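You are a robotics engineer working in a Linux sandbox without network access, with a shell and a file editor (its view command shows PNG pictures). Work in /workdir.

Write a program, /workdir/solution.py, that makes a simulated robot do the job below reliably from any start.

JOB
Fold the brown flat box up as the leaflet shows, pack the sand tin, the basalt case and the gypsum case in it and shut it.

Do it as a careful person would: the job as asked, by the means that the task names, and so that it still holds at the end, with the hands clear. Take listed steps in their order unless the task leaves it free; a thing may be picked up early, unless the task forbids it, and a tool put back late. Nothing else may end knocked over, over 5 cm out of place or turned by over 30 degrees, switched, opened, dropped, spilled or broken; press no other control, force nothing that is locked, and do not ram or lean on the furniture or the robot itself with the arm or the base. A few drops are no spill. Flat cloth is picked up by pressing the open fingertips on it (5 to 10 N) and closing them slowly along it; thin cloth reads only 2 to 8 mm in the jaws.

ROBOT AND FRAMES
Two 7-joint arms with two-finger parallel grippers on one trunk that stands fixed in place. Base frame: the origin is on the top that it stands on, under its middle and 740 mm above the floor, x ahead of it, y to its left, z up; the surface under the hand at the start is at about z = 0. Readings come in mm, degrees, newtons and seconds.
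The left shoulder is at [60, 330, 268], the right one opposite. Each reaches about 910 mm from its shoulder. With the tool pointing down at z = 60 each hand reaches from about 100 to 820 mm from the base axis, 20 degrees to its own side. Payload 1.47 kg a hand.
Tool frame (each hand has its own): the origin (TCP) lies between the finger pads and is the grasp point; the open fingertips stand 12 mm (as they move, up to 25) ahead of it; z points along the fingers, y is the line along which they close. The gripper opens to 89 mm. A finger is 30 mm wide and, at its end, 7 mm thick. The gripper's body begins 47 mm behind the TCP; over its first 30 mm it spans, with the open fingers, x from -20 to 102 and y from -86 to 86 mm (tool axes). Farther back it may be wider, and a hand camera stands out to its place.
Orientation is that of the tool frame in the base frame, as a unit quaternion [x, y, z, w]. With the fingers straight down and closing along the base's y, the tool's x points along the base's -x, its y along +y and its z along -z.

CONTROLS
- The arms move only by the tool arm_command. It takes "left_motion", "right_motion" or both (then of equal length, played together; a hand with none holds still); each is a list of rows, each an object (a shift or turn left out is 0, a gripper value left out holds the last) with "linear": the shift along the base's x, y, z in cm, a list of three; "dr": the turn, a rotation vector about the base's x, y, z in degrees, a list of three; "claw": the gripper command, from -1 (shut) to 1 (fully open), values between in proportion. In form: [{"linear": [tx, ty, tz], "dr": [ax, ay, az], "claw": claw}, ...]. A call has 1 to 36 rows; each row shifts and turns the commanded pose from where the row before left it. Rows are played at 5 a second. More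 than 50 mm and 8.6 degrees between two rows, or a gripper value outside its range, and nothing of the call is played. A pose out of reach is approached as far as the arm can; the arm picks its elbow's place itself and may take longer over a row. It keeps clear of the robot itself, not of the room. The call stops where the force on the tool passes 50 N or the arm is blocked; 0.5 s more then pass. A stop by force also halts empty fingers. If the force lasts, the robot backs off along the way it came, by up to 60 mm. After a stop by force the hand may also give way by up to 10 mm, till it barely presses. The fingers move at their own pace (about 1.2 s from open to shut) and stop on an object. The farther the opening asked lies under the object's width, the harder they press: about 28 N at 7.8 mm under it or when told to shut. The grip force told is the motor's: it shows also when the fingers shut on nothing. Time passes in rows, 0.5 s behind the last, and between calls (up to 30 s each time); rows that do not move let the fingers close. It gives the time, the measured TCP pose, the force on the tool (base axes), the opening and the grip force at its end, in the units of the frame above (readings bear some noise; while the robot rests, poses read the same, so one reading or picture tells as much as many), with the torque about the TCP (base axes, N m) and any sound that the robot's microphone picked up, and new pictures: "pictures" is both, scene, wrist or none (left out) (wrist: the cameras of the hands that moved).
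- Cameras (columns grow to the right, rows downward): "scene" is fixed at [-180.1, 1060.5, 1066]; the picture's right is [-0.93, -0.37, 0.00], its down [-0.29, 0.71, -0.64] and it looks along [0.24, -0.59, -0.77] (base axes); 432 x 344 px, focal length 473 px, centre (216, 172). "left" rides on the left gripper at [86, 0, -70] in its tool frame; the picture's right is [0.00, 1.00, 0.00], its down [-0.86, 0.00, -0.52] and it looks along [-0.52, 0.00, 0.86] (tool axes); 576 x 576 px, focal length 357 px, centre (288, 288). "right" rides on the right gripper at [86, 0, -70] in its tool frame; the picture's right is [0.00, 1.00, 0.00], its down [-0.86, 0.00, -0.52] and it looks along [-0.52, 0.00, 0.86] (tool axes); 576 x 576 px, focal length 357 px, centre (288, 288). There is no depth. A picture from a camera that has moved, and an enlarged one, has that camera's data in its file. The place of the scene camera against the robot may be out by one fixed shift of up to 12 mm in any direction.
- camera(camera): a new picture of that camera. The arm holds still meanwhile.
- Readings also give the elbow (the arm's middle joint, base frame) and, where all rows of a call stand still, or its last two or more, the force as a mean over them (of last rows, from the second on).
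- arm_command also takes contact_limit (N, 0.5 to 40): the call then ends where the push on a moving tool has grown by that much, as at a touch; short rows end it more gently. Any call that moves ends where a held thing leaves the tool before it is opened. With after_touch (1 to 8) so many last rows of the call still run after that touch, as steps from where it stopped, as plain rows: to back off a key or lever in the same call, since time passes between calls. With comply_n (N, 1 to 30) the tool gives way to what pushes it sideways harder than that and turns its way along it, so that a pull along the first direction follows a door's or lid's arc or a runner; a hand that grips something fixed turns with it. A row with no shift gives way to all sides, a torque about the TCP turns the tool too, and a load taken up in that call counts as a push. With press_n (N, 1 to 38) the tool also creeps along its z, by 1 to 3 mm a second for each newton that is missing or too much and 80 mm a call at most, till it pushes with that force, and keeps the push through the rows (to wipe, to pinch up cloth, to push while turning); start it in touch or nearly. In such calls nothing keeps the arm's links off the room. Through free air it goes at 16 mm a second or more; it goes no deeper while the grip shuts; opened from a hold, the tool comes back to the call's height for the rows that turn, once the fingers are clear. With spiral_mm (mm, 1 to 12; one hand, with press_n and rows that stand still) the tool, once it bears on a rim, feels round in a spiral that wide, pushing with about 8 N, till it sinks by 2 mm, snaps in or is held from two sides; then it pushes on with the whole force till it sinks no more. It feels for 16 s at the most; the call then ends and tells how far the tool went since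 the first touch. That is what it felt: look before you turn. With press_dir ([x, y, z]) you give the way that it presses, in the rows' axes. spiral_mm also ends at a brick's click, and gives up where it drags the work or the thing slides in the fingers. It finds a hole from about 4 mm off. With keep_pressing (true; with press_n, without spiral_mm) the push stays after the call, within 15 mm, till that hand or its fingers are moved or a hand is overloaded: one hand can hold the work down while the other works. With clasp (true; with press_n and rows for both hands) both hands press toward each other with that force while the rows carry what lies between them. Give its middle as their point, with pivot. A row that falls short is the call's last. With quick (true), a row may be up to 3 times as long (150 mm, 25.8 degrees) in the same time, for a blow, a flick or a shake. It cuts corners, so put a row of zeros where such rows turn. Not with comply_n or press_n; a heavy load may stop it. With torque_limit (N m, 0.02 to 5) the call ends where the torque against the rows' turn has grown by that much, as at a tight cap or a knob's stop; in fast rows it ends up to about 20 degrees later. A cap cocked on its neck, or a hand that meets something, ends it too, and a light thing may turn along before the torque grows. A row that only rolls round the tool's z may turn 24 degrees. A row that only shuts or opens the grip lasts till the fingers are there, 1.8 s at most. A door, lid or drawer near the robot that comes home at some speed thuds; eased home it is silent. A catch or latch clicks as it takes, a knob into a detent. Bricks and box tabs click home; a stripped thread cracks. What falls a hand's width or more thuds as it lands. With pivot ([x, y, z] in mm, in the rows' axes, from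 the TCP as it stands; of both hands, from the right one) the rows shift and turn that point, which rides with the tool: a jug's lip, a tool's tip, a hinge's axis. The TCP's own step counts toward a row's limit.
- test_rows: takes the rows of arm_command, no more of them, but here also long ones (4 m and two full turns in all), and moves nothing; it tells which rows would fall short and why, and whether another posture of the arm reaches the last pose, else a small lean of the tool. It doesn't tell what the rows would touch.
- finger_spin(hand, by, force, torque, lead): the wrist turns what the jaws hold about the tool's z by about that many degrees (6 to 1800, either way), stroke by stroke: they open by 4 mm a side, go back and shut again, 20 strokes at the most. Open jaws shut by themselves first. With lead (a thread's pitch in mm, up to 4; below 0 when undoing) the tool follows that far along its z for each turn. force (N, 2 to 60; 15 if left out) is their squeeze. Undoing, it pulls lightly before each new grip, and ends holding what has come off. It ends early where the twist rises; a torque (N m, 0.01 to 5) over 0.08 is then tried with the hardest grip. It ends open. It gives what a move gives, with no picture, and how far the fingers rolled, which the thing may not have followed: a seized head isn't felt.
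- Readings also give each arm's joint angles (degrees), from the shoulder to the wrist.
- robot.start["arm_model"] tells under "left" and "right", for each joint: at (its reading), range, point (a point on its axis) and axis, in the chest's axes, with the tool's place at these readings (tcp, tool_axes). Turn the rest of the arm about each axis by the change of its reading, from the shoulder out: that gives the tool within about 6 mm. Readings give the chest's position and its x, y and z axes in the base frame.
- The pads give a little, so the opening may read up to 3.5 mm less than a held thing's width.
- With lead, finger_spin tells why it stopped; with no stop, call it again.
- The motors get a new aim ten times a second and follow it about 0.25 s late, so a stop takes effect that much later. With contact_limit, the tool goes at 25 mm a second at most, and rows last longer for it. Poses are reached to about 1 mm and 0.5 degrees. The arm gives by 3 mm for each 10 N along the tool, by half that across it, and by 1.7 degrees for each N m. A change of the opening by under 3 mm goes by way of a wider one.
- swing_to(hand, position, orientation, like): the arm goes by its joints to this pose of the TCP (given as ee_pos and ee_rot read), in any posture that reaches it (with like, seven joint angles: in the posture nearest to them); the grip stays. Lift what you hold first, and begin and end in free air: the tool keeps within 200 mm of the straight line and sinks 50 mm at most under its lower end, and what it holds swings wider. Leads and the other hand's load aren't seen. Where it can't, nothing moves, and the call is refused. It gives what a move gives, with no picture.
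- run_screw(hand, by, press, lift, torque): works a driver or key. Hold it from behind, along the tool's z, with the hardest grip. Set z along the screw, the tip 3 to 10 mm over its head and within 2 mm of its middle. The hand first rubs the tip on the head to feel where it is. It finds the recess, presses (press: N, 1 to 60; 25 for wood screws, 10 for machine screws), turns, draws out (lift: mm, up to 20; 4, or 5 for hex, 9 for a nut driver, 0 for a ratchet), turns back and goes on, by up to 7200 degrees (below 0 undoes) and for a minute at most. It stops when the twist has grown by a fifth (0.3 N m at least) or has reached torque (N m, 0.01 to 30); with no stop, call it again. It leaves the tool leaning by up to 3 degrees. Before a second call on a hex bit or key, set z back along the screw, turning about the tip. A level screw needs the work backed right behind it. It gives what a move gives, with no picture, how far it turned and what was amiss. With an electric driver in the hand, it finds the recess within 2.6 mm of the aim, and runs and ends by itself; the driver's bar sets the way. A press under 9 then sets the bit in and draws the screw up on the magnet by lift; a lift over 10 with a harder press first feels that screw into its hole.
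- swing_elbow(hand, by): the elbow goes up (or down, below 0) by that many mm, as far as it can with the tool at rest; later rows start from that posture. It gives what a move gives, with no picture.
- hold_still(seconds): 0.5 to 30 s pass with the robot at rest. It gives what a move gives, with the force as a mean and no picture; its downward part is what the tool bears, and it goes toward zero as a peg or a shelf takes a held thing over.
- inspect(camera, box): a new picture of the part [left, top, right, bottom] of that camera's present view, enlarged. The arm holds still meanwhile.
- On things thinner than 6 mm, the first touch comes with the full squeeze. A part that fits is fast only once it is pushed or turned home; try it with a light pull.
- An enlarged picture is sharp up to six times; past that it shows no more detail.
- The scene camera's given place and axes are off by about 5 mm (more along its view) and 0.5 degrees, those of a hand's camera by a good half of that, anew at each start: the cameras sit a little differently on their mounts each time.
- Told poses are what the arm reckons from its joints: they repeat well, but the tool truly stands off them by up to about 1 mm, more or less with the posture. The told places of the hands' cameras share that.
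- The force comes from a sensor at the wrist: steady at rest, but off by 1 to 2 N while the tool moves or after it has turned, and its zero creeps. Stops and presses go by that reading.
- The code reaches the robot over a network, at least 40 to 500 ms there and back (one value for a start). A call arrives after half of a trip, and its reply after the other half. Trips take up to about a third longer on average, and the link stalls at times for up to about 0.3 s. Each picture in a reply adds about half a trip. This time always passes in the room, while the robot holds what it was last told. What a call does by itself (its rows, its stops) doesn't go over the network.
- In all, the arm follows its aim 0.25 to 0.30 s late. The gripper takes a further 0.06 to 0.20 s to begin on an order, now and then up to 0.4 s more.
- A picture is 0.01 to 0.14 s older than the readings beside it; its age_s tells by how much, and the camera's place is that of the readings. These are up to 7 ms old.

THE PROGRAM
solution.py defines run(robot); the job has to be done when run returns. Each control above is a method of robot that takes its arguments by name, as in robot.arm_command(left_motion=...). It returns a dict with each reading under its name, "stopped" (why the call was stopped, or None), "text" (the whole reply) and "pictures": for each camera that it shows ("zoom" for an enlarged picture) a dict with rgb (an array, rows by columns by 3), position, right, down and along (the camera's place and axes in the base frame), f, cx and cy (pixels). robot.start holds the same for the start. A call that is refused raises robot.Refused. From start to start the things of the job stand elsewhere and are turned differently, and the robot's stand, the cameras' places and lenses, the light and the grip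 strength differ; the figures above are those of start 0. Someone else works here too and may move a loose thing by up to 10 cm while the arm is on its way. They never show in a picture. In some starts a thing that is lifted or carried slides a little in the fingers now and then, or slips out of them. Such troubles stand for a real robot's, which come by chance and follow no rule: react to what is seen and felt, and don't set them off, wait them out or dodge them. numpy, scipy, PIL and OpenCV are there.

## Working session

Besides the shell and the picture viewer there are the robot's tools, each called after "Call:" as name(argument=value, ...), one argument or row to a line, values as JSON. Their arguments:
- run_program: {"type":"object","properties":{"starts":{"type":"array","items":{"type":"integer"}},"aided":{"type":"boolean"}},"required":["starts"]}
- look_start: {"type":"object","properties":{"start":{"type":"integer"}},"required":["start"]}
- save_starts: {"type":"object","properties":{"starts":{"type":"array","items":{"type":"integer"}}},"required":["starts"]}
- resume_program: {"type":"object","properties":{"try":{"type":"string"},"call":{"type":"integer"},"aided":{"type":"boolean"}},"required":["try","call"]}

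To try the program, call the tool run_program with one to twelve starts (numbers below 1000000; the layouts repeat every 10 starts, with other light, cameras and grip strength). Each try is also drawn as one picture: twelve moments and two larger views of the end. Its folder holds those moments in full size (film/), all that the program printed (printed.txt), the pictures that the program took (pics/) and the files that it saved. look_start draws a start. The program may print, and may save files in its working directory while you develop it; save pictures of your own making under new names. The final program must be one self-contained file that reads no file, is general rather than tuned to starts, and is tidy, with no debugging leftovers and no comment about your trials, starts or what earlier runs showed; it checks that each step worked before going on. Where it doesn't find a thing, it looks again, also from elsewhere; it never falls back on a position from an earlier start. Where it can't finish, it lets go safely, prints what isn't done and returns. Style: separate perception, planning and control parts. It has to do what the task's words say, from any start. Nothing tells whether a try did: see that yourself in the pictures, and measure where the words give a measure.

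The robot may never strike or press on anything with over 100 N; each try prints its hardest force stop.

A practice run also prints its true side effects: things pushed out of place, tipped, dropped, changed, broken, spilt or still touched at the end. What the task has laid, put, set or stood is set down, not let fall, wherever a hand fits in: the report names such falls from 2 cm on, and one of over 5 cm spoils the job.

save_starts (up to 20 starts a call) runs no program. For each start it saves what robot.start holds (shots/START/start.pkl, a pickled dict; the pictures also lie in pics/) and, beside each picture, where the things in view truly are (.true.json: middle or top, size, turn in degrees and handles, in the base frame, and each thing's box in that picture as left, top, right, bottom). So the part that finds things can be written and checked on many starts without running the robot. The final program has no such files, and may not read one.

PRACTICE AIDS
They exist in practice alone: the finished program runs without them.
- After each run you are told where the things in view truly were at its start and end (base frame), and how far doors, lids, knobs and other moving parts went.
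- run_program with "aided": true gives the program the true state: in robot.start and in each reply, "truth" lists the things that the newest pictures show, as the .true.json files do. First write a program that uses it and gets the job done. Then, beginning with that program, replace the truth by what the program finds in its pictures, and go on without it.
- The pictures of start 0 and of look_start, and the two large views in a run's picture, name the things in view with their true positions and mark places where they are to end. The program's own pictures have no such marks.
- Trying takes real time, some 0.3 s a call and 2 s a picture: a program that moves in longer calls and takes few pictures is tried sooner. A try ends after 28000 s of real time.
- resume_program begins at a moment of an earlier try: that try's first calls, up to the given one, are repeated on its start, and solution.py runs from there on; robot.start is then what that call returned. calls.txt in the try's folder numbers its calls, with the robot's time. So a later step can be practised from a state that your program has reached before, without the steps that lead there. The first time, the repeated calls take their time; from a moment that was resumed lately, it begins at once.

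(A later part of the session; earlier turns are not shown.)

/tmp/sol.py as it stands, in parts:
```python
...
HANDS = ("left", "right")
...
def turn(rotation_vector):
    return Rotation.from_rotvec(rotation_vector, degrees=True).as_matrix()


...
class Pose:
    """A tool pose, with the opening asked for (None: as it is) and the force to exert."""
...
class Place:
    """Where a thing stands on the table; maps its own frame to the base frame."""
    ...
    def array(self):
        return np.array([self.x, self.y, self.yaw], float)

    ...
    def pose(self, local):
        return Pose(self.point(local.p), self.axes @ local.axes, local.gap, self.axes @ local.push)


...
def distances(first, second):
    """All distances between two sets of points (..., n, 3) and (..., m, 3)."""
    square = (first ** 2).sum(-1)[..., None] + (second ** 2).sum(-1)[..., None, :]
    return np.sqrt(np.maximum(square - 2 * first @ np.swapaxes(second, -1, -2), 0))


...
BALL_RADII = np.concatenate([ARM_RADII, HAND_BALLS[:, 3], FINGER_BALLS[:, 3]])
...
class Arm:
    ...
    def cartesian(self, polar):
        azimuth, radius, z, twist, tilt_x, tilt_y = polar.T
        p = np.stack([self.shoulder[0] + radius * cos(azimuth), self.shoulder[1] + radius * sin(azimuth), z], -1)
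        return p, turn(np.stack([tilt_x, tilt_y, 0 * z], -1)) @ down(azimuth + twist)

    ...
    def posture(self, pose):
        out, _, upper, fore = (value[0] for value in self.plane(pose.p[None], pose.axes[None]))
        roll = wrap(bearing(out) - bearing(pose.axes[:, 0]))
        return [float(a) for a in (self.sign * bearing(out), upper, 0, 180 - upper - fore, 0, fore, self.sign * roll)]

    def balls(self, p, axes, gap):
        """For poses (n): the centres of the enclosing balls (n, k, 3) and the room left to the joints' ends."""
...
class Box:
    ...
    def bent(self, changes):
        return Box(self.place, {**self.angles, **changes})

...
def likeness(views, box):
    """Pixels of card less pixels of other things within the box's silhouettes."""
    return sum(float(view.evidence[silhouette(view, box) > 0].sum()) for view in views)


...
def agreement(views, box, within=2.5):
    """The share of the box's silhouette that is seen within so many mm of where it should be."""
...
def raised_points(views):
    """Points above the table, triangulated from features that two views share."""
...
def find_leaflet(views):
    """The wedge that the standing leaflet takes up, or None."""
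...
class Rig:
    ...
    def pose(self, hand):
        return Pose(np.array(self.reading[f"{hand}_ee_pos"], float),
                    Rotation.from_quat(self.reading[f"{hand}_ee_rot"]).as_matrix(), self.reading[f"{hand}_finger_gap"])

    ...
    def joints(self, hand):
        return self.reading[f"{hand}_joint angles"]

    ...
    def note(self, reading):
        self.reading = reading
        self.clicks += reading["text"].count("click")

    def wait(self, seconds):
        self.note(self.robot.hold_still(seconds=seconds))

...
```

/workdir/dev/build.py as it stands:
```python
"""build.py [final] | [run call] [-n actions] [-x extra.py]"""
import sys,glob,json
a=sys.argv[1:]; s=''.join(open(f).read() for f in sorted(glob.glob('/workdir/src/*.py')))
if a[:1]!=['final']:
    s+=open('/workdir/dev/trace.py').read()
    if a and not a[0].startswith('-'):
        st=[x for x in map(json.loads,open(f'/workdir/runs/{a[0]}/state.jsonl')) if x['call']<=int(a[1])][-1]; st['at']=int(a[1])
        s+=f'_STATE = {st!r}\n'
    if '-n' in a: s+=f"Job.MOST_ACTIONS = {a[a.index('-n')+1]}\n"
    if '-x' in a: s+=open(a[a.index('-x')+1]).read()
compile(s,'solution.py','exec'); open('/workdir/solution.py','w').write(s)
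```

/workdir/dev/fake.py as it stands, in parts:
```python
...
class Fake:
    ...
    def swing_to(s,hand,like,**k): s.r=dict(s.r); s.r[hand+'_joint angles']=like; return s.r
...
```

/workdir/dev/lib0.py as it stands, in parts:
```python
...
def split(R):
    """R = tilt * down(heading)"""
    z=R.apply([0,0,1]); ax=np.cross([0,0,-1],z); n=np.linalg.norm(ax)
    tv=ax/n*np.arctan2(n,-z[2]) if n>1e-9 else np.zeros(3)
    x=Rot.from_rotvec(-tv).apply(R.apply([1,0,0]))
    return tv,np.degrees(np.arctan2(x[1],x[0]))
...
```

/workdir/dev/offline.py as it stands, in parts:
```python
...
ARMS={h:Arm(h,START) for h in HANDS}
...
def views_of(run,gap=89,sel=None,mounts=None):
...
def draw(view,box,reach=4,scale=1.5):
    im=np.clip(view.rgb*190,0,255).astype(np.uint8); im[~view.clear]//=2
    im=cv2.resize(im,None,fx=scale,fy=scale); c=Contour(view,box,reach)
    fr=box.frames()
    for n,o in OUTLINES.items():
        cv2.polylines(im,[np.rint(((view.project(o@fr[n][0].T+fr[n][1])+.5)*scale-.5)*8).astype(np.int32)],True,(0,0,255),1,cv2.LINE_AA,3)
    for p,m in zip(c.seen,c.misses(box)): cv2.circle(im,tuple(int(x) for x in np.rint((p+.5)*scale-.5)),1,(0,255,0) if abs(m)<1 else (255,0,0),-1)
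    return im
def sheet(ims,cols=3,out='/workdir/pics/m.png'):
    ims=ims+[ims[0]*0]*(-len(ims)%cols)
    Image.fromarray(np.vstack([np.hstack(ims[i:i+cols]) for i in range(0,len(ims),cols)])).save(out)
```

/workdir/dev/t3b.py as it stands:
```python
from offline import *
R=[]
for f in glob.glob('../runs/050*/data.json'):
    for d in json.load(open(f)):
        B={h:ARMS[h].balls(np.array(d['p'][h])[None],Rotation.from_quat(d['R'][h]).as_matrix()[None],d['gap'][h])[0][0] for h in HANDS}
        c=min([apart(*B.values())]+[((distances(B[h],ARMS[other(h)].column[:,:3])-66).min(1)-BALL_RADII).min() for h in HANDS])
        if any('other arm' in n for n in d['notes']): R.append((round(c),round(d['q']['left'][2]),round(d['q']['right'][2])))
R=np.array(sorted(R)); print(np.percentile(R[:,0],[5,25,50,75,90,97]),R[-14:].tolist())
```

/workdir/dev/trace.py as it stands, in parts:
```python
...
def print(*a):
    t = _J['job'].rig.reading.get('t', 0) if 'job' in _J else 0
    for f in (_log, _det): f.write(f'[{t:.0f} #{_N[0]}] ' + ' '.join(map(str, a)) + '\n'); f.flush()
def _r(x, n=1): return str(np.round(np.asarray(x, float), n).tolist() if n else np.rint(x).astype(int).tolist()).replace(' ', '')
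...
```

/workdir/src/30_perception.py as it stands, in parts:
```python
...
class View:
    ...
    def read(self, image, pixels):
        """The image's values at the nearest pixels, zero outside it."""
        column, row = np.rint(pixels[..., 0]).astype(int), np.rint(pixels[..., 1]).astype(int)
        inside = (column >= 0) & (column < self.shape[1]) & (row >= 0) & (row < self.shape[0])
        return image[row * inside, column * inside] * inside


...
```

View /workdir/pics/m.png

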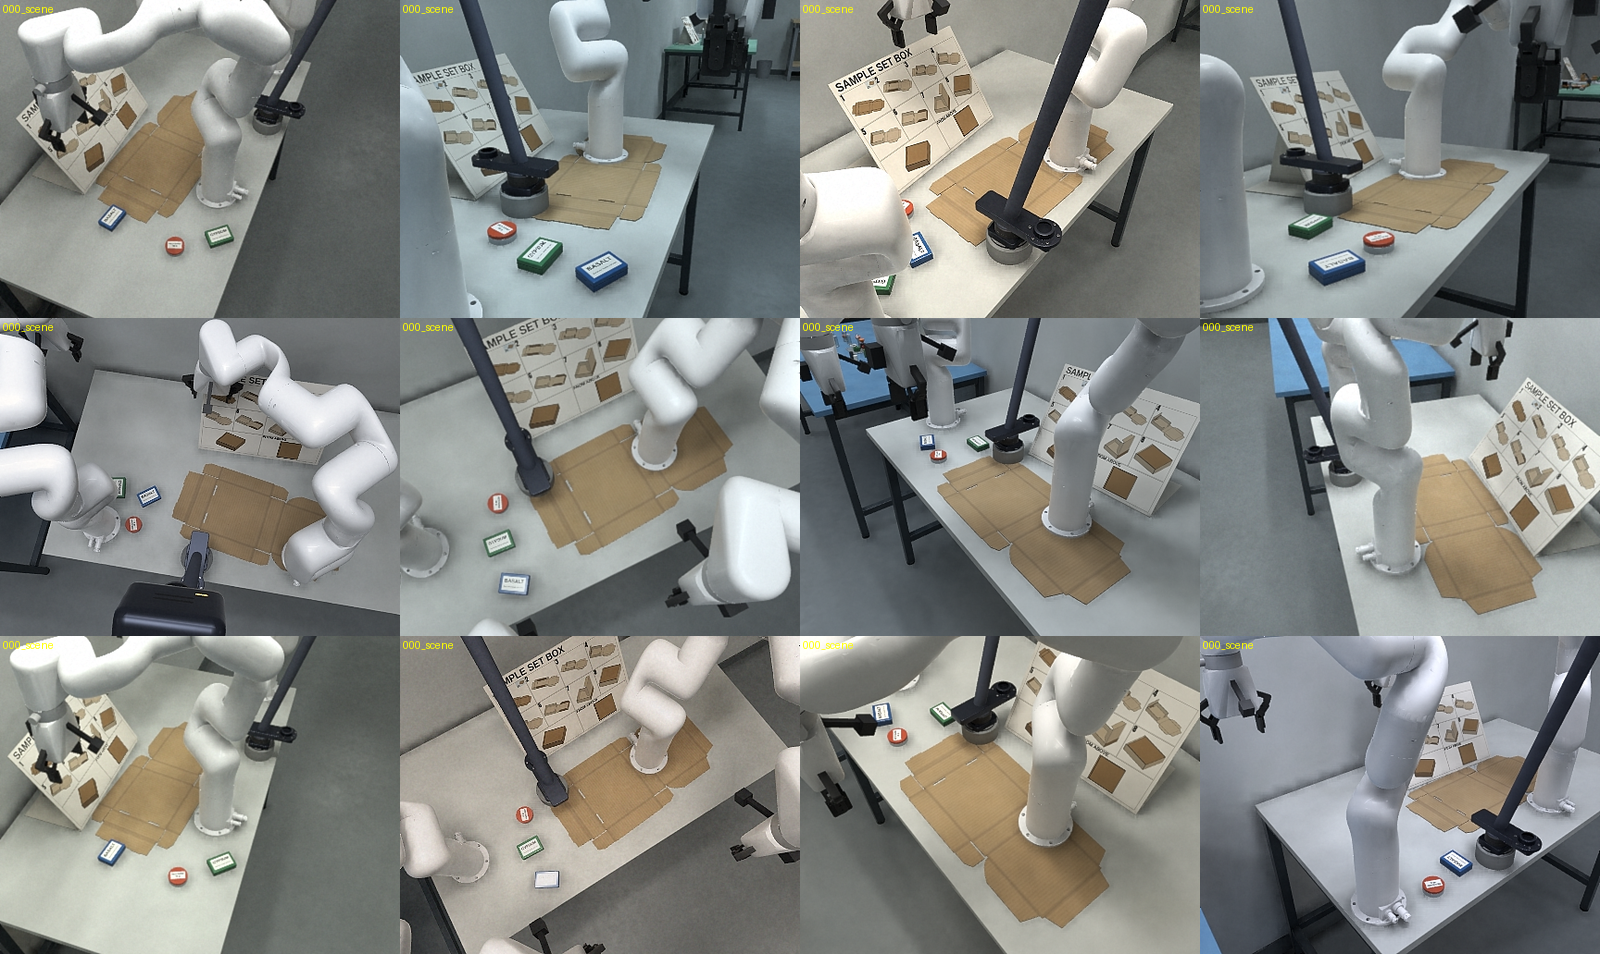

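```bash
cd /workdir && cat > dev/x1.py <<'EOF'
def _main(job):
    rig=job.rig; R=rig.robot
    def sw(h,az,r,z,tw):
        arm=job.room.arms[h]; p,A=arm.cartesian(np.array([[az,r,z,tw,0,0.]])); P=Pose(p[0],A[0]); t=rig.reading['t']; q0=rig.joints(h)
        try:
            rig.note(R.swing_to(hand=h,position=P.p.tolist(),orientation=Rotation.from_matrix(P.axes).as_quat().tolist(),like=arm.posture(P)))
            print(h,az,r,z,tw,'dt',round(rig.reading['t']-t,1),'maxdq',round(abs(np.subtract(q0,rig.joints(h))).max()),'err',_r(rig.pose(h).p-P.p),'q',_r(rig.joints(h),0),_r(arm.posture(P),0))
        except R.Refused: pass
    def tr(h,*shifts):
        t=rig.reading['t']; r=R.test_rows(**{h+'_motion':[{'linear':list(s)} for s in shifts]}); print('TEST',{k:v for k,v in r.items() if k not in('text','pictures','truth')},r['text'][:600])
    sw('left',15,300,400,0); sw('right',-15,300,400,0)
    tr('right',[0,10,0],[0,10,0]); tr('right',[0,30,0],[0,40,0],[0,10,0])
    sw('left',15,300,400,170); sw('left',15,300,400,-170); sw('left',15,300,400,-160); sw('left',75,300,400,-160); sw('left',15,300,130,0); sw('left',15,300,400,0); sw('left',15,500,400,0); sw('left',60,300,400,0)
    sw('right',-25,420,400,90); sw('right',-25,420,200,90); sw('right',60,480,200,90)
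    rig.wait(1)
EOF
python3 dev/build.py -x dev/x1.py
```

```text
(no output)
```

Call:
run_program(
  starts=[2],
  aided=true,
)

```text
start 2: the program ran to its end; ended at 41 s after 16 calls; force stops 0; side effects: none; picture: runs/053_start2/film.png
truly, at the start (base frame, mm): brown flat box middle [127.0, -156.0, 2.0], turned 176.0 degrees; sand tin middle [253.0, 82.0, 10.0], turned -75.0 degrees; brown flat box inside top [127.0, -158.0, 3.0], turned 176.0 degrees; basalt case middle [144.0, 137.0, 10.0], turned 160.0 degrees; gypsum case middle [148.0, 239.0, 10.0], turned 36.0 degrees; box leaflet middle [420.0, -145.0, 133.0], turned -85.0 degrees; brown flat box left side middle [242.0, -165.0, 2.0], turned to 0.0 degrees (shut 90.0, open 0.0); brown flat box left front ear middle [251.0, -43.0, 2.0], turned to -0.0 degrees (shut 90.0, open 0.0); brown flat box left back ear middle [233.0, -285.0, 2.0], turned to 0.0 degrees (shut 90.0, open 0.0); brown flat box front wall middle [136.0, -36.0, 2.0], turned to -0.0 degrees (shut 90.0, open 0.0); brown flat box wall top middle [138.0, -9.0, 2.0], turned to -0.0 degrees (shut 90.0, open 0.0); brown flat box inner wall middle [140.0, 18.0, 2.0], turned to 0.0 degrees (shut 90.0, open 0.0); brown flat box back wall middle [118.0, -277.0, 2.0], turned to -0.0 degrees (shut 90.0, open 0.0)
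truly, at the end (base frame, mm): brown flat box middle [114.0, -154.0, 2.0], turned 179.0 degrees; sand tin middle [129.0, 70.0, 10.0], turned 9.0 degrees; brown flat box inside top [114.0, -156.0, 3.0], turned 179.0 degrees; basalt case middle [95.0, 151.0, 10.0], turned 176.0 degrees; gypsum case middle [90.0, 246.0, 10.0], turned 60.0 degrees; brown flat box left front ear middle [232.0, -34.0, 2.0], turned to 0.0 degrees (shut 90.0, open 0.0); brown flat box inner wall middle [118.0, 21.0, 2.0], turned to 0.0 degrees (shut 90.0, open 0.0); box leaflet middle [222.0, 329.0, 133.0], turned -88.0 degrees; brown flat box wall top middle [117.0, -6.0, 2.0], turned to 0.0 degrees (shut 90.0, open 0.0); brown flat box front wall middle [117.0, -34.0, 2.0], turned to -0.0 degrees (shut 90.0, open 0.0); brown flat box left side middle [230.0, -157.0, 2.0], turned to 0.0 degrees (shut 90.0, open 0.0); brown flat box left back ear middle [227.0, -277.0, 2.0], turned to 0.0 degrees (shut 90.0, open 0.0); brown flat box right side middle [-1.0, -152.0, 2.0], turned to 0.0 degrees (shut 90.0, open 0.0)
truly, parts that move: brown flat box left side turns from 90 (shut) to 0 (open) degrees: 0 at the start, 0 to 0 on the way, 0 at the end; brown flat box left front ear turns from 90 (shut) to 0 (open) degrees: -0 at the start, -0 to -0 on the way, 0 at the end; brown flat box left back ear turns from 90 (shut) to 0 (open) degrees: 0 at the start, 0 to 0 on the way, 0 at the end; brown flat box front wall turns from 90 (shut) to 0 (open) degrees: -0 at the start, -0 to -0 on the way, -0 at the end; brown flat box wall top turns from 90 (shut) to 0 (open) degrees: -0 at the start, -0 to -0 on the way, 0 at the end; brown flat box inner wall turns from 90 (shut) to 0 (open) degrees: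 0 at the start, 0 to 0 on the way, 0 at the end; brown flat box back wall turns from 90 (shut) to 0 (open) degrees: -0 at the start, -0 to -0 on the way, -0 at the end; brown flat box left lid wing turns from 90 (shut) to 0 (open) degrees: 0 at the start, 0 to 0 on the way, 0 at the end
```

```bash
cd /workdir && cut -c1-700 runs/053*/log.txt
```

```text
[4 #1] left 15 300 400 0 dt 3.9 maxdq 156 err [-0.1,0.5,-0.2] q [-14,-32,-1,118,0,94,0] [-15,-32,0,118,0,94,0]
[8 #2] right -15 300 400 0 dt 3.6 maxdq 139 err [0.4,-0.2,0.2] q [-14,-32,-1,118,0,94,0] [-15,-32,0,118,0,94,0]
[8 #3]   NOTE test_rows every row is in reach
[8 #3] TEST {'stopped': None, 'every row is in reach': ''} every row is in reach
[8 #4]   NOTE test_rows right hand would fall short: row 2, 3 (row 2: the arm is stretched; short by 94.0 mm and 0.0 degrees; no clear posture reaches the last pose from here)
[8 #4] TEST {'stopped': None, 'right hand would fall short': 'row 2, 3 (row 2: the arm is stretched; short by 94.0 mm and 0.0 degrees; no clear posture reaches the last pose from here)'} right hand would fall short: row 2, 3 (row 2: the arm is stretched; short by 94.0 mm and 0.0 degrees; no clear posture reaches the last pose from here)
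[12 #5] left 15 300 400 170 dt 4.6 maxdq 169 err [-0.2,0.1,0.0] q [-17,-32,1,118,0,94,169] [-15,-32,0,118,0,94,170]
[20 #6] left 15 300 400 -170 dt 7.5 maxdq 339 err [0.1,-0.3,-0.3] q [-14,-32,-1,118,0,94,-170] [-15,-32,0,118,0,94,-170]
[21 #7] left 15 300 400 -160 dt 1.1 maxdq 10 err [0.0,-0.2,-0.5] q [-14,-32,-1,118,0,94,-160] [-15,-32,0,118,0,94,-160]
[23 #8] left 75 300 400 -160 dt 2.2 maxdq 56 err [-0.1,-0.1,-0.2] q [-70,-32,-3,118,-2,94,-158] [-75,-32,0,118,0,94,-160]
[27 #9] left 15 300 130 0 dt 4.0 maxdq 158 err [0.4,-0.0,0.4] q [-15,-25,0,159,0,47,0] [-15,-25,0,159,0,47,0]
[29 #10] left 15 300 400 0 dt 1.8 maxdq 47 err [-0.3,-0.0,-0.1] q [-14,-32,-1,118,0,94,0] [-15,-32,0,118,0,94,0]
[30 #11] left 15 500 400 0 dt 1.7 maxdq 39 err [-1.1,0.2,-2.0] q [-14,6,-1,81,0,92,0] [-15,7,0,81,0,93,0]
[32 #12] left 60 300 400 0 dt 1.7 maxdq 45 err [-0.9,0.2,0.4] q [-58,-32,-1,118,-1,94,1] [-60,-32,0,118,0,94,0]
[35 #13] right -25 420 400 90 dt 2.7 maxdq 90 err [0.6,-0.3,0.1] q [-24,-10,-1,99,0,91,-90] [-25,-10,0,99,0,91,-90]
[36 #14] right -25 420 200 90 dt 1.6 maxdq 33 err [-0.0,0.4,-0.1] q [-23,-8,-2,130,0,58,-90] [-25,-8,0,130,0,58,-90]
[39 #15] right 60 480 200 90 dt 2.5 maxdq 76 err [-0.9,0.7,-0.3] q [53,4,7,118,-1,59,-89] [60,4,0,117,0,59,-90]
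[40 #16] END ['find the box, fold it, pack it and shut it'] cpu 1
```

```bash
cd /workdir/dev && cat > t6.py <<'EOF'
from offline import *
def fk(h,q):
    m=ARMS[h].model; A=np.eye(3); t=np.zeros(3)
    for a,z,p,l in zip(q,m['at'],m['point'],m['axis']):
        P=A@p+t; A=A@turn(np.multiply(l,a-z)); t=P-A@p
    return A@m['tcp']+t+[0,0,268],A@np.array(m['tool_axes']).T
if __name__=='__main__':
  for l,r in (([77,16,8,117,-3,47,-104],[11,-39,2,122,1,97,128]),([102,-15,-17,116,-4,78,-77],[-52,-59,20,141,17,96,84]),([38,-8,35,99,4,88,133],[-71,-63,24,130,23,110,43]),([-19,-21,-32,106,-11,92,51],[53,-7,26,127,3,59,-43])):
    B=[ARMS[h].balls(fk(h,q)[0][None],fk(h,q)[1][None],89)[0][0] for h,q in zip(HANDS,(l,r))]
    D=distances(*B)-BALL_RADII-BALL_RADII[:,None]; i,j=np.unravel_index(D.argmin(),D.shape); print(D.min(),i,j,B[0][i],B[1][j])
EOF
python3 t6.py; python3 t3b.py
```

```text
-3.2658252954811786 12 0 [ 108.  -178.3  268.8] [  40.6 -254.5  268. ]
74.47262921564482 23 0 [ 124.9 -117.4  354.9] [  79.6 -254.5  268. ]
127.17863253409121 16 0 [164.9 -96.7 409.5] [  76.4 -253.7  268. ]
34.814937238482685 1 19 [ 99.1 277.4 354.1] [ 89.6 175.3 292.1]
[-36.  -18.   -8.   -2.    1.    7.9] [[5, 62, 38], [6, 6, 46], [10, 58, 39], [13, 42, 20], [14, 6, 74], [15, 11, 54], [18, 6, 129], [22, 11, 99], [22, 18, 78], [22, 80, 12], [23, 11, 106], [27, 68, 40], [30, 62, 38], [31, 18, 68]]
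```

```bash
cd /workdir && grep -B3 -A6 -E "NOTE.*(left the tool|leant)" runs/052_start123/detail.txt | cut -c1-200 | head -40; echo; sed -n '/#131\]/,/#156 /p' runs/052_start120/detail.txt | sed 's/ q\[[-0-9,]*\]//g' | cut -c1-200; sed -n '/#320\]/,/#343 /p' runs/052_start125/detail.txt | sed 's/ g[0-9.]*//g' | cut -c1-200
```

```text
   1023 #445 swing r q[46,-50,2,131,2,98,131]
   1024 #446 l [232.1,94.3,368.4] F[-1,0,2] g88.8 q[32,-37,14,123,9,92,126] | r [196.1,-163.6,367.8] F[0,1,2] g88.8 q[46,-50,2,131,2,99,131]
[1024 #448] look [205,-102,-8] agree 0.98 err [-1.1,0.0,-0.3] BW=40(-0) L=17(16) F=91(87)
[1024 #449]   NOTE arm_command the left forearm leant on something, up to 9 N
   1030 #449 l [-50.2,599.3,118.3] F[-2,0,2] g88.8 q[-30,-93,-67,153,-70,103,-56] | r [319.6,-329.9,388.0] F[0,0,1] g88.8 q[25,-42,-14,122,-10,98,146]
   1031 #450 swing l q[-49,-55,-62,156,-51,69,-72]
   1032 #451 swing l q[-76,-34,-38,159,-25,52,-93]
   1034 #452 swing l q[-114,-28,2,160,2,48,-114]
   1035 #453 l [-50.8,599.8,118.4] F[-2,0,2] g88.8 q[-114,-27,2,160,1,48,-113] | r [319.7,-329.9,387.8] F[0,1,1] g88.8 q[25,-42,-14,122,-10,98,146]
[1035 #454] PICK_UP l [-48,601,0] 53 lean 0
--
   1079 #484 l [-0.1,0.7,7.9] F[-1,1,2] g69.9 q[-54,3,-3,154,0,23,-12]
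   1080 #485 l [-0.1,0.7,3.2] F[-1,1,2] g48.1 q[-54,3,-3,154,0,23,-12]
   1082 #486 l [0.0,-0.5,82.5] F[-1,1,2] g48.1 q[-54,-11,-3,151,-1,40,-11]
[1082 #487]   NOTE arm_command stopped in row 3 (left hand): the held thing left the tool; the commanded pose is now the measured one
   1084 #487 l [251.9,626.3,92.8] F[-1,0,2] g38.9 q[-53,-12,-4,150,-1,42,-11] | r [310.8,-263.0,387.6] F[0,1,1] g88.8 q[31,-40,-9,122,-6,98,142]
[1084 #487] Setback: stopped in row 3 (left hand): the held thing left the tool; the commanded pose is now the measured one
[1084 #489]   NOTE arm_command stopped in row 18 (left hand): the force on the tool changed by as much as was asked; the commanded pose now lies on the row's line, as far along as the tool got
   1089 #489 l [251.1,623.5,20.2] F[-1,0,1] g38.9 q[-52,0,-5,154,0,27,-12]
   1090 #490 l [251.1,623.5,22.0] F[0,0,0] g52.7 q[-52,0,-5,154,0,27,-12]
   1093 #491 l [250.2,623.1,107.4] F[0,0,0] g52.7 q[-52,-15,-5,150,-2,45,-10]

[368 #131] FOLD raise the right side r [162,35] h 0 helper [-58,30] h 45
   370 #132 l [-57.9,30.2,5.3] F[0,-1,1] g0.0
   374 #133 l [-58.3,30.6,1.9] F[-2,3,27] g0.0
   377 #134 r [161.3,34.6,9.5] F[0,0,0] g0.0
   378 #135 r [161.3,34.7,1.7] F[0,0,0] g0.0
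   379 #136 r [161.5,33.8,0.1] F[0,2,5] g0.0
   380 #137 r [155.6,33.7,0.0] F[2,1,3] g0.0
   382 #138 l [-58.2,30.5,1.9] F[-8,2,29] g0.0 | r [153.6,33.9,0.0] F[2,0,3] g0.0
   382 #139 l [-58.1,30.5,1.9] F[-8,2,29] g0.0 | r [153.1,34.0,0.0] F[4,0,3] g0.0
   383 #140 l [-58.1,30.5,1.9] F[-8,2,29] g0.0 | r [153.1,34.0,0.0] F[4,0,3] g0.0
   386 #141 r [136.0,38.6,31.9] F[0,0,0] g0.0
   389 #142 l [-58.1,30.4,1.9] F[0,2,28] g0.0 | r [158.4,34.7,3.3] F[0,0,0] g0.0
   390 #143 r [154.2,33.8,0.2] F[2,1,3] g0.0
   391 #144 l [-57.8,30.5,1.9] F[-8,2,29] g0.0 | r [153.3,33.8,0.0] F[6,0,3] g0.0
   394 #145 r [135.9,38.3,32.2] F[0,0,0] g0.0
   396 #146 l [-57.7,30.4,1.9] F[0,1,30] g0.0 | r [159.3,34.5,3.1] F[0,0,0] g0.0
   398 #147 r [154.2,34.1,0.0] F[2,1,3] g0.0
   399 #148 l [-57.7,30.4,1.9] F[-8,1,29] g0.0 | r [153.4,33.9,0.1] F[4,0,3] g0.0
   400 #149 l [-57.7,30.4,1.9] F[-8,1,29] g0.0 | r [153.4,33.9,0.1] F[3,0,2] g0.0
   401 #150 l [-57.7,30.4,1.9] F[-8,1,29] g0.0 | r [153.4,33.9,0.1] F[4,0,2] g0.0
   404 #151 r [136.0,38.2,32.0] F[0,0,0] g0.0
   406 #152 l [-57.6,30.3,1.9] F[0,1,30] g0.0 | r [159.5,34.6,3.8] F[0,0,0] g0.0
[406 #152] Setback: the edge of the right side does not come up
   408 #154 r [159.4,34.6,3.9] F[0,0,0] g0.0
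   411 #155 r [159.3,34.8,104.7] F[0,0,0] g0.0
   412 #156 l [-57.6,30.2,1.9] F[0,1,30] g0.0
[635 #320] FOLD raise the right side l [162,65] h 0 helper [-58,60] h 45
   638 #321 r [-58.6,60.4,5.4] F[0,0,1] q[68,14,-6,137,3,29,-149]
   641 #322 r [-58.5,59.9,2.6] F[-1,-1,32] q[67,14,-6,138,4,26,-150]
   643 #323 l [161.1,64.4,9.7] F[1,2,-3] q[91,-24,1,179,-1,25,-103]
   645 #324 l [161.0,64.6,1.8] F[1,2,-2] q[91,-21,1,179,-1,22,-103]
   646 #325 l [161.0,65.1,0.4] F[2,-2,8] q[91,-20,1,179,-1,22,-103]
   647 #326 l [155.2,65.4,0.6] F[4,2,1] q[90,-20,0,178,-2,22,-104]
   648 #327 l [153.3,66.5,0.7] F[2,2,-2] q[90,-20,0,178,-2,21,-104] | r [-58.4,59.9,2.6] F[-8,0,33] q[68,14,-6,138,3,26,-149]
   649 #328 l [153.2,66.5,0.7] F[6,3,-2] q[90,-20,0,178,-2,21,-104] | r [-58.4,59.9,2.6] F[-8,0,34] q[68,14,-6,138,3,26,-149]
   650 #329 l [153.2,66.5,0.7] F[6,3,-2] q[90,-20,0,178,-2,21,-105] | r [-58.3,60.0,2.6] F[-8,0,33] q[68,14,-6,138,3,26,-149]
   653 #330 l [135.6,63.9,33.1] F[1,2,-3] q[87,-30,-2,177,-4,33,-108]
   655 #331 l [158.5,64.2,3.7] F[1,2,-2] q[91,-22,1,179,-2,23,-103] | r [-58.2,60.0,2.6] F[-1,-2,32] q[67,14,-5,138,4,26,-150]
   656 #332 l [154.3,65.1,0.6] F[3,2,0] q[90,-20,0,178,-2,22,-104]
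   658 #333 l [153.4,65.5,0.7] F[6,1,-1] q[90,-20,0,178,-2,22,-105] | r [-58.1,60.0,2.6] F[-7,-2,33] q[67,14,-6,138,3,26,-149]
   658 #334 l [153.4,65.5,0.7] F[6,1,-1] q[90,-20,0,178,-2,22,-105] | r [-58.1,60.0,2.6] F[-7,-2,33] q[67,14,-6,138,3,26,-149]
   659 #335 l [153.4,65.5,0.7] F[6,1,-1] q[90,-20,0,178,-2,22,-105] | r [-58.1,60.0,2.6] F[-7,-2,33] q[67,14,-6,138,3,26,-149]
   662 #336 l [135.9,63.7,33.0] F[1,2,-2] q[87,-30,-2,177,-4,33,-108]
   664 #337 l [158.6,64.2,3.0] F[1,2,-3] q[91,-22,1,179,-2,23,-103] | r [-57.9,59.9,2.8] F[1,-1,32] q[67,14,-5,138,4,27,-150]
   666 #338 l [154.6,64.9,0.6] F[3,2,1] q[90,-20,0,178,-2,22,-104]
   667 #339 l [153.4,65.3,0.5] F[6,1,0] q[90,-20,0,178,-2,22,-105] | r [-58.0,59.9,2.8] F[-7,-2,33] q[67,14,-5,138,3,26,-149]
   670 #340 l [136.2,63.5,33.3] F[1,2,-3] q[87,-30,-2,177,-4,33,-108]
   672 #341 l [159.3,63.8,3.6] F[1,2,-2] q[91,-22,1,179,-2,23,-103] | r [-57.9,60.0,2.8] F[1,-1,32] q[67,14,-5,138,4,27,-150]
[672 #341] Setback: the edge of the right side does not come up
   674 #343 l [159.2,63.8,3.7] F[1,2,-3] q[91,-22,1,179,-2,23,-103]
```

```bash
cd /workdir && python3 - <<'EOF'
import glob,re,numpy as np
for f in sorted(glob.glob('runs/05[12]*/detail.txt')):
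    L=open(f).read().split('\n')
    for i,l in enumerate(L):
        m=re.match(r'\[\d+ #\d+\] FOLD (raise the (?:left|right|lid)\S* \w+|roll).* (\w) \[.*\] h (-?\d+) helper',l)
        if not m: continue
        h=m[2]; out=''
        for x in L[i+5:i+12]:
            if 'felt' in x: break
            k=re.search(h+r' (\[.*?\]) F(\[.*?\])',x)
            if k:
                p,F=eval(k[1]),eval(k[2]); ax=0 if ('side' in m[1] or 'wing' in m[1]) else 1
                out+=f' ({abs(p[ax]):.1f},{p[2]:.1f}|{F[ax]*int(np.sign(p[ax]))},{F[2]})'
        print(f[5:17],m[1][-10:],h,out)
EOF
```

```text
051_start0/d  left side l  (161.4,0.1|-1,4) (155.9,0.0|1,2) (155.3,0.1|12,3) (140.0,34.7|19,12) (160.4,3.2|0,0)
051_start0/d right side r  (161.0,0.4|0,6) (154.9,0.4|1,0) (153.4,0.3|1,0) (153.2,0.4|5,0) (153.3,0.4|5,0) (138.6,35.5|15,7) (158.8,3.5|1,0)
051_start0/d roll l  (217.2,-0.1|0,7) (211.6,0.3|2,3) (210.5,0.1|5,3) (210.5,0.1|5,3) (210.5,0.1|5,3) (194.7,37.4|11,6) (215.5,2.8|0,0)
051_start0/d  left wing l  (147.4,0.1|-1,3) (143.1,0.1|3,1) (143.0,0.1|13,0) (131.1,29.3|19,10) (147.3,2.6|0,0)
051_start0/d right wing r  (147.1,0.0|1,12) (141.6,0.2|4,5) (141.1,0.1|10,7) (130.0,28.0|21,11) (145.7,3.0|1,0)
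051_start0/d lid's flap r  (388.9,0.3|0,10) (384.2,0.4|4,3) (384.2,0.3|11,6) (372.5,28.8|13,8) (389.4,2.7|-1,0)
051_start1/d right side l  (161.8,0.2|1,5) (156.3,0.2|3,2) (154.4,0.1|9,4) (138.1,35.2|18,9) (160.1,3.7|2,0)
052_start120  left side l  (161.1,-0.6|-1,5) (155.1,-0.5|1,4) (154.6,-0.6|11,4) (137.7,35.2|18,13) (159.3,2.8|0,2)
052_start120 right side r  (161.5,0.1|0,5) (155.6,0.0|2,3) (153.6,0.0|2,3) (153.1,0.0|4,3) (153.1,0.0|4,3) (136.0,31.9|0,0) (158.4,3.3|0,0)
052_start120 right side l  (161.0,-0.5|0,3) (155.0,-0.4|2,3) (153.1,-0.3|7,2) (137.4,32.6|15,7) (158.1,2.5|0,0)
052_start120 roll l  (217.5,-0.1|1,8) (211.9,-0.1|3,5) (211.1,-0.3|9,6) (194.6,37.4|14,10) (216.0,2.4|0,2)
052_start120  left wing l  (147.7,-0.4|-1,5) (142.9,-0.4|3,3) (142.9,-0.4|11,4) (130.9,26.6|18,11) (147.7,2.1|0,2)
052_start120 right wing r  (147.7,-0.1|0,2) (141.3,-0.2|2,2) (140.7,-0.1|8,0) (128.4,29.2|15,5) (146.0,3.3|0,-2)
052_start120 lid's flap r  (388.5,0.0|5,12) (383.1,0.1|10,8) (383.1,0.1|17,10) (370.9,29.1|18,13) (388.0,2.7|5,5)
052_start123 right side l  (161.4,0.3|-3,6) (155.5,0.3|0,4) (153.6,0.2|8,7) (135.9,35.7|16,13) (158.6,3.6|-1,2)
052_start123  left side r  (161.1,0.2|0,5) (154.7,0.2|0,0) (153.5,0.4|1,0) (153.5,0.4|6,0) (135.5,32.2|0,0) (158.9,3.4|0,0) (153.7,0.1|2,3)
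052_start123 roll r  (217.4,0.2|-1,8) (211.8,0.3|1,5) (211.5,0.3|6,6) (196.0,37.0|10,8) (216.8,3.6|-1,2)
052_start123  left wing r  (148.1,0.4|0,5) (142.5,0.4|1,2) (141.2,0.4|8,2) (130.1,27.4|16,6) (147.2,3.0|0,0)
052_start123 right wing r  (147.3,-1.7|0,2) (141.6,-1.4|1,2) (141.6,-1.6|10,3) (129.8,27.8|18,11) (146.6,2.9|0,2)
052_start123 lid's flap l  (389.2,0.1|-1,8) (383.5,0.3|2,5) (383.4,0.2|8,2) (371.3,29.0|10,7) (389.0,3.3|-1,1)
052_start125  left side r  (160.7,0.6|-1,4) (155.8,0.6|1,3) (155.6,0.3|12,2) (139.4,36.3|16,10) (160.1,4.1|0,1)
052_start125 right side l  (161.0,0.4|2,8) (155.2,0.6|4,1) (153.3,0.7|2,-2) (153.2,0.7|6,-2) (153.2,0.7|6,-2) (135.6,33.1|1,-3) (158.5,3.7|1,-2)
```

```bash
cd /workdir/dev && ls ../runs/052_start121/pics/*t.png | head -24 | xargs -n1 basename | tr '\n' ' ' && cat > t7.py <<'EOF'
from offline import *
import sol
for s in range(120,130):
    V=views_of(f'052_start{s}',sel=lambda n:0<n<70)[:14]; P=raised_points(V); L=find_leaflet(V)
    print(s,len(P),L and (abs(P@L.normals[0]-L.offsets[0])<4).sum())
    if s==121: sheet([cv2.resize(np.array(Image.open(v.file).convert('RGB')),(300,300)) for v in V[:10]],5)
EOF
python3 t7.py
```

```text
000_left.png 000_right.png 005_left.png 006_right.png 009_left.png 010_right.png 016_left.png 017_right.png 021_left.png 022_right.png 028_left.png 029_right.png 035_left.png 036_right.png 040_left.png 041_right.png 047_left.png 048_right.png 053_left.png 054_right.png 059_left.png 060_right.png 065_right.png 083_left.png 120 148 77
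121 33 None
122 235 179
123 56 22
124 279 199
125 380 219
126 254 163
127 403 314
128 262 204
129 188 136
```

View /workdir/pics/m.png

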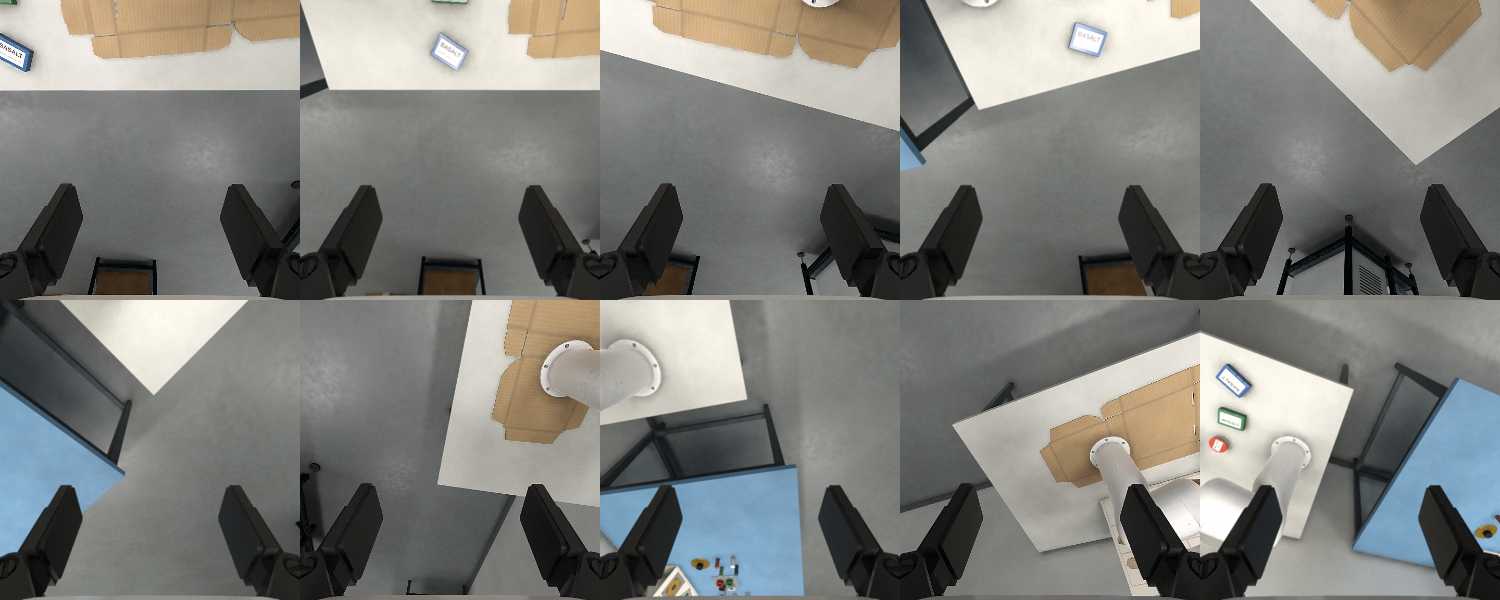

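View /workdir/pics/leaf.png

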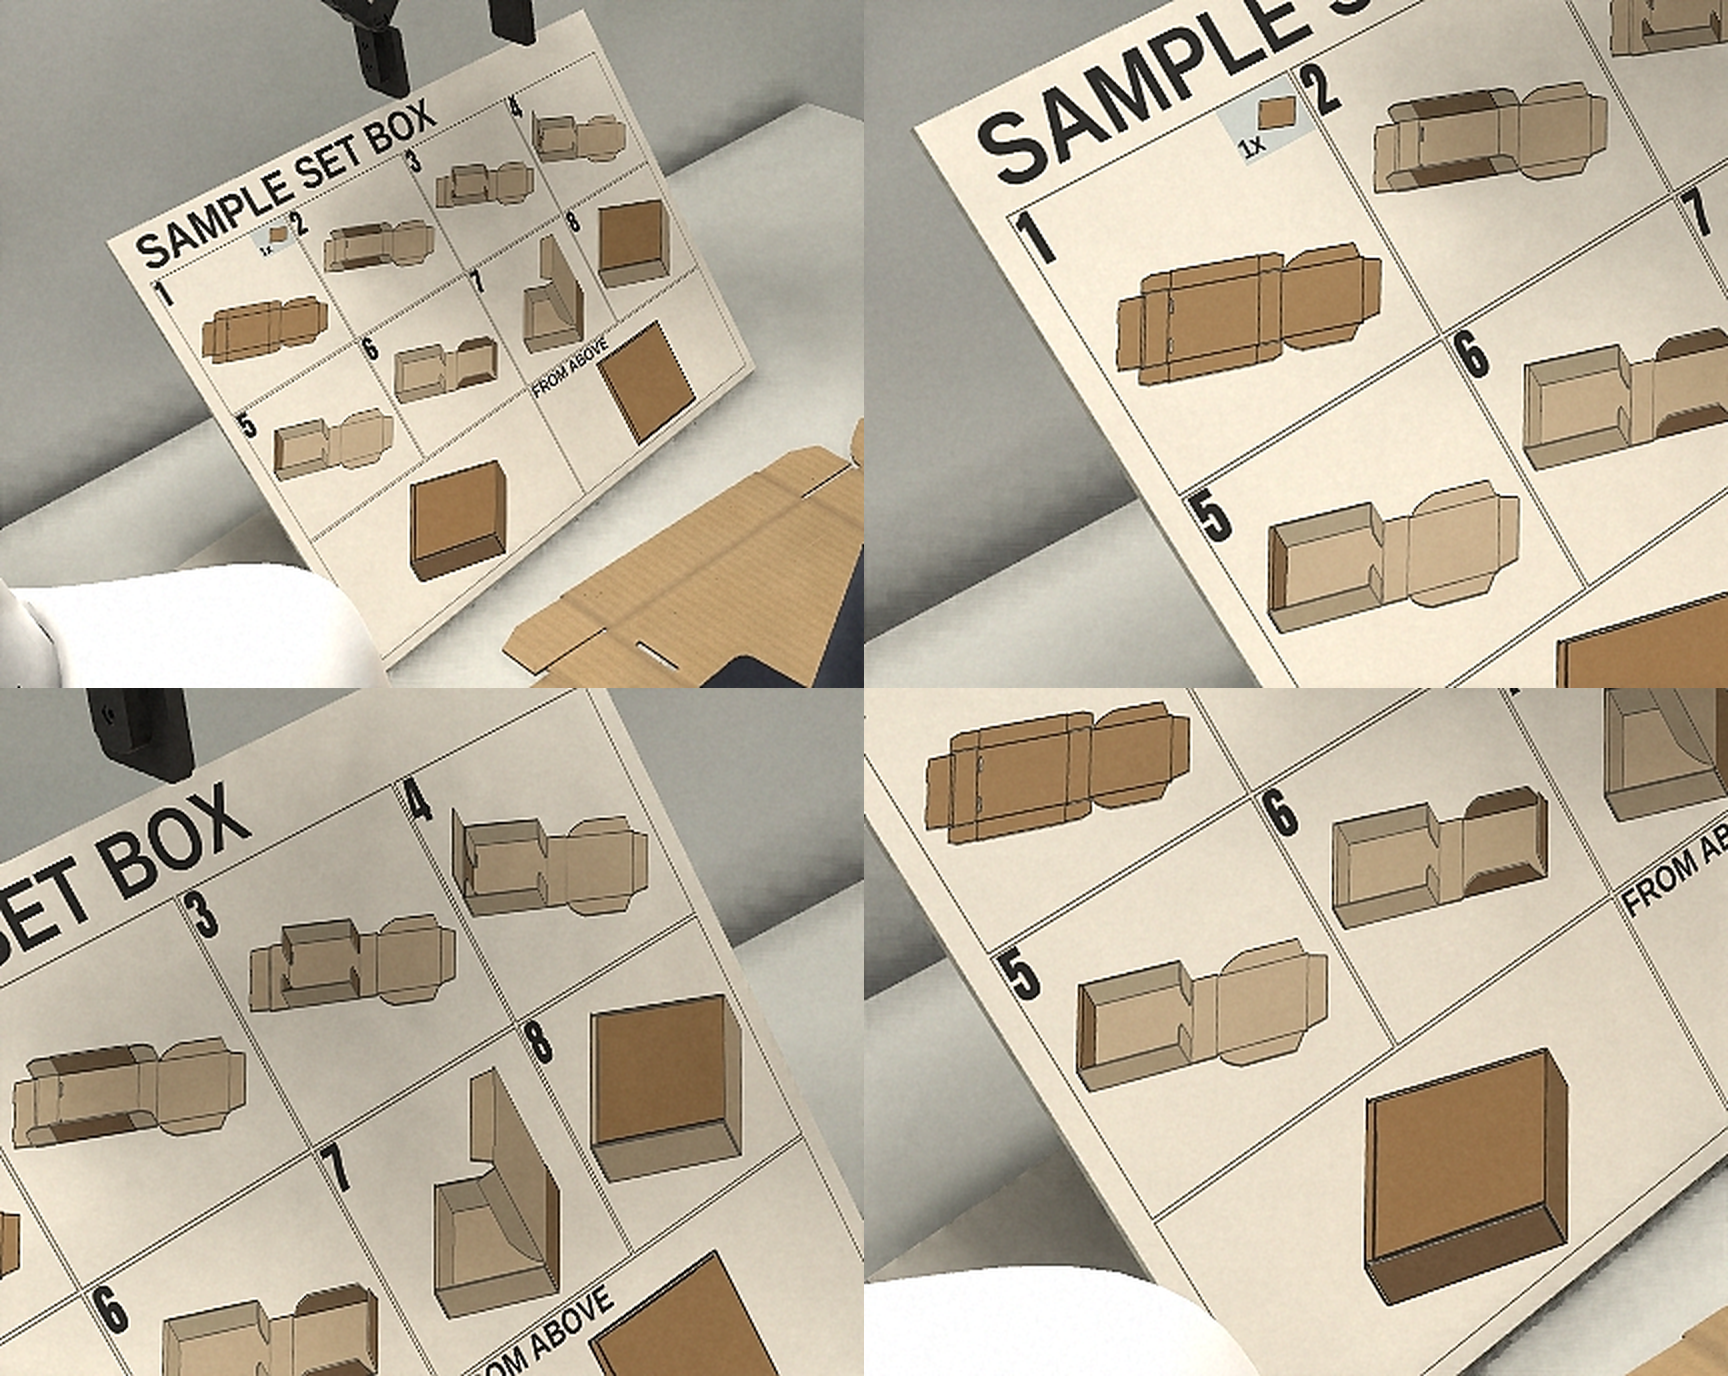

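```bash
cd /workdir/dev && cat > t8.py <<'EOF'
from offline import *
import sol
for run in ('052_start120','052_start123'):
    S=[json.loads(l) for l in open(f'../runs/{run}/state.jsonl')]
    calls=[l.split() for l in open(f'../runs/{run}/calls.txt')]
    nums=sorted({int(os.path.basename(f).split('_')[0]) for f in glob.glob(f'../runs/{run}/pics/*t.png')})[1:]
    cam=[int(c[0]) for c in calls if c[-1]=='camera']
    for st in [s for s in S if s['angles']['lid']>50][:3]:
        k=max(i for i,c in enumerate(cam) if c<=st['call']); V=views_of(run,sel=lambda n:n in nums[k-1:k+1],mounts={h:np.array(m) for h,m in st['mounts'].items()})
        b=Box(Place(*st['place']),st['angles']).bent({'left wing':87,'right wing':87,'flap':90,'back wall':90})
        print(run,st['call'],st['truth']['back wall'],st['truth']['lid'],[(l,int(likeness(V,b.bent({'lid':l}))),round(agreement(V,b.bent({'lid':l})),2)) for l in (56,60,64,76,80,84,87,90)])
    if '120' in run: sheet([draw(v,b.bent({'lid':90}),scale=1.2) for v in V],2)
EOF
python3 t8.py | sed 's/np.float64//g'
```

```text
052_start120 555 83.6 65.9 [(56, 44342, (0.63)), (60, 45326, (0.82)), (64, 45739, (0.72)), (76, 44003, (0.47)), (80, 43070, (0.44)), (84, 42322, (0.49)), (87, 41957, (0.5)), (90, 41958, (0.56))]
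052_start120 572 90.5 91.3 [(56, 32890, (0.59)), (60, 33799, (0.58)), (64, 34753, (0.61)), (76, 38204, (0.68)), (80, 39352, (0.8)), (84, 40475, (0.88)), (87, 41072, (0.99)), (90, 41084, (0.98))]
052_start120 589 90.5 91.6 [(56, 33023, (0.58)), (60, 33902, (0.58)), (64, 34889, (0.61)), (76, 38221, (0.71)), (80, 39457, (0.81)), (84, 40611, (0.89)), (87, 41188, (0.98)), (90, 41188, (1.0))]
052_start123 585 83.4 65.8 [(56, 130203, (0.63)), (60, 131459, (0.58)), (64, 131348, (0.51)), (76, 120720, (0.34)), (80, 117819, (0.33)), (84, 115010, (0.35)), (87, 113004, (0.39)), (90, 112280, (0.4))]
052_start123 604 90.5 91.6 [(56, 96214, (0.74)), (60, 97471, (0.68)), (64, 100944, (0.65)), (76, 110621, (0.48)), (80, 114077, (0.48)), (84, 117474, (0.54)), (87, 119227, (0.68)), (90, 119591, (0.7))]
052_start123 621 90.5 91.6 [(56, 99893, (0.74)), (60, 102806, (0.63)), (64, 107145, (0.65)), (76, 114828, (0.53)), (80, 117617, (0.55)), (84, 120674, (0.62)), (87, 122339, (0.75)), (90, 122705, (0.72))]
```

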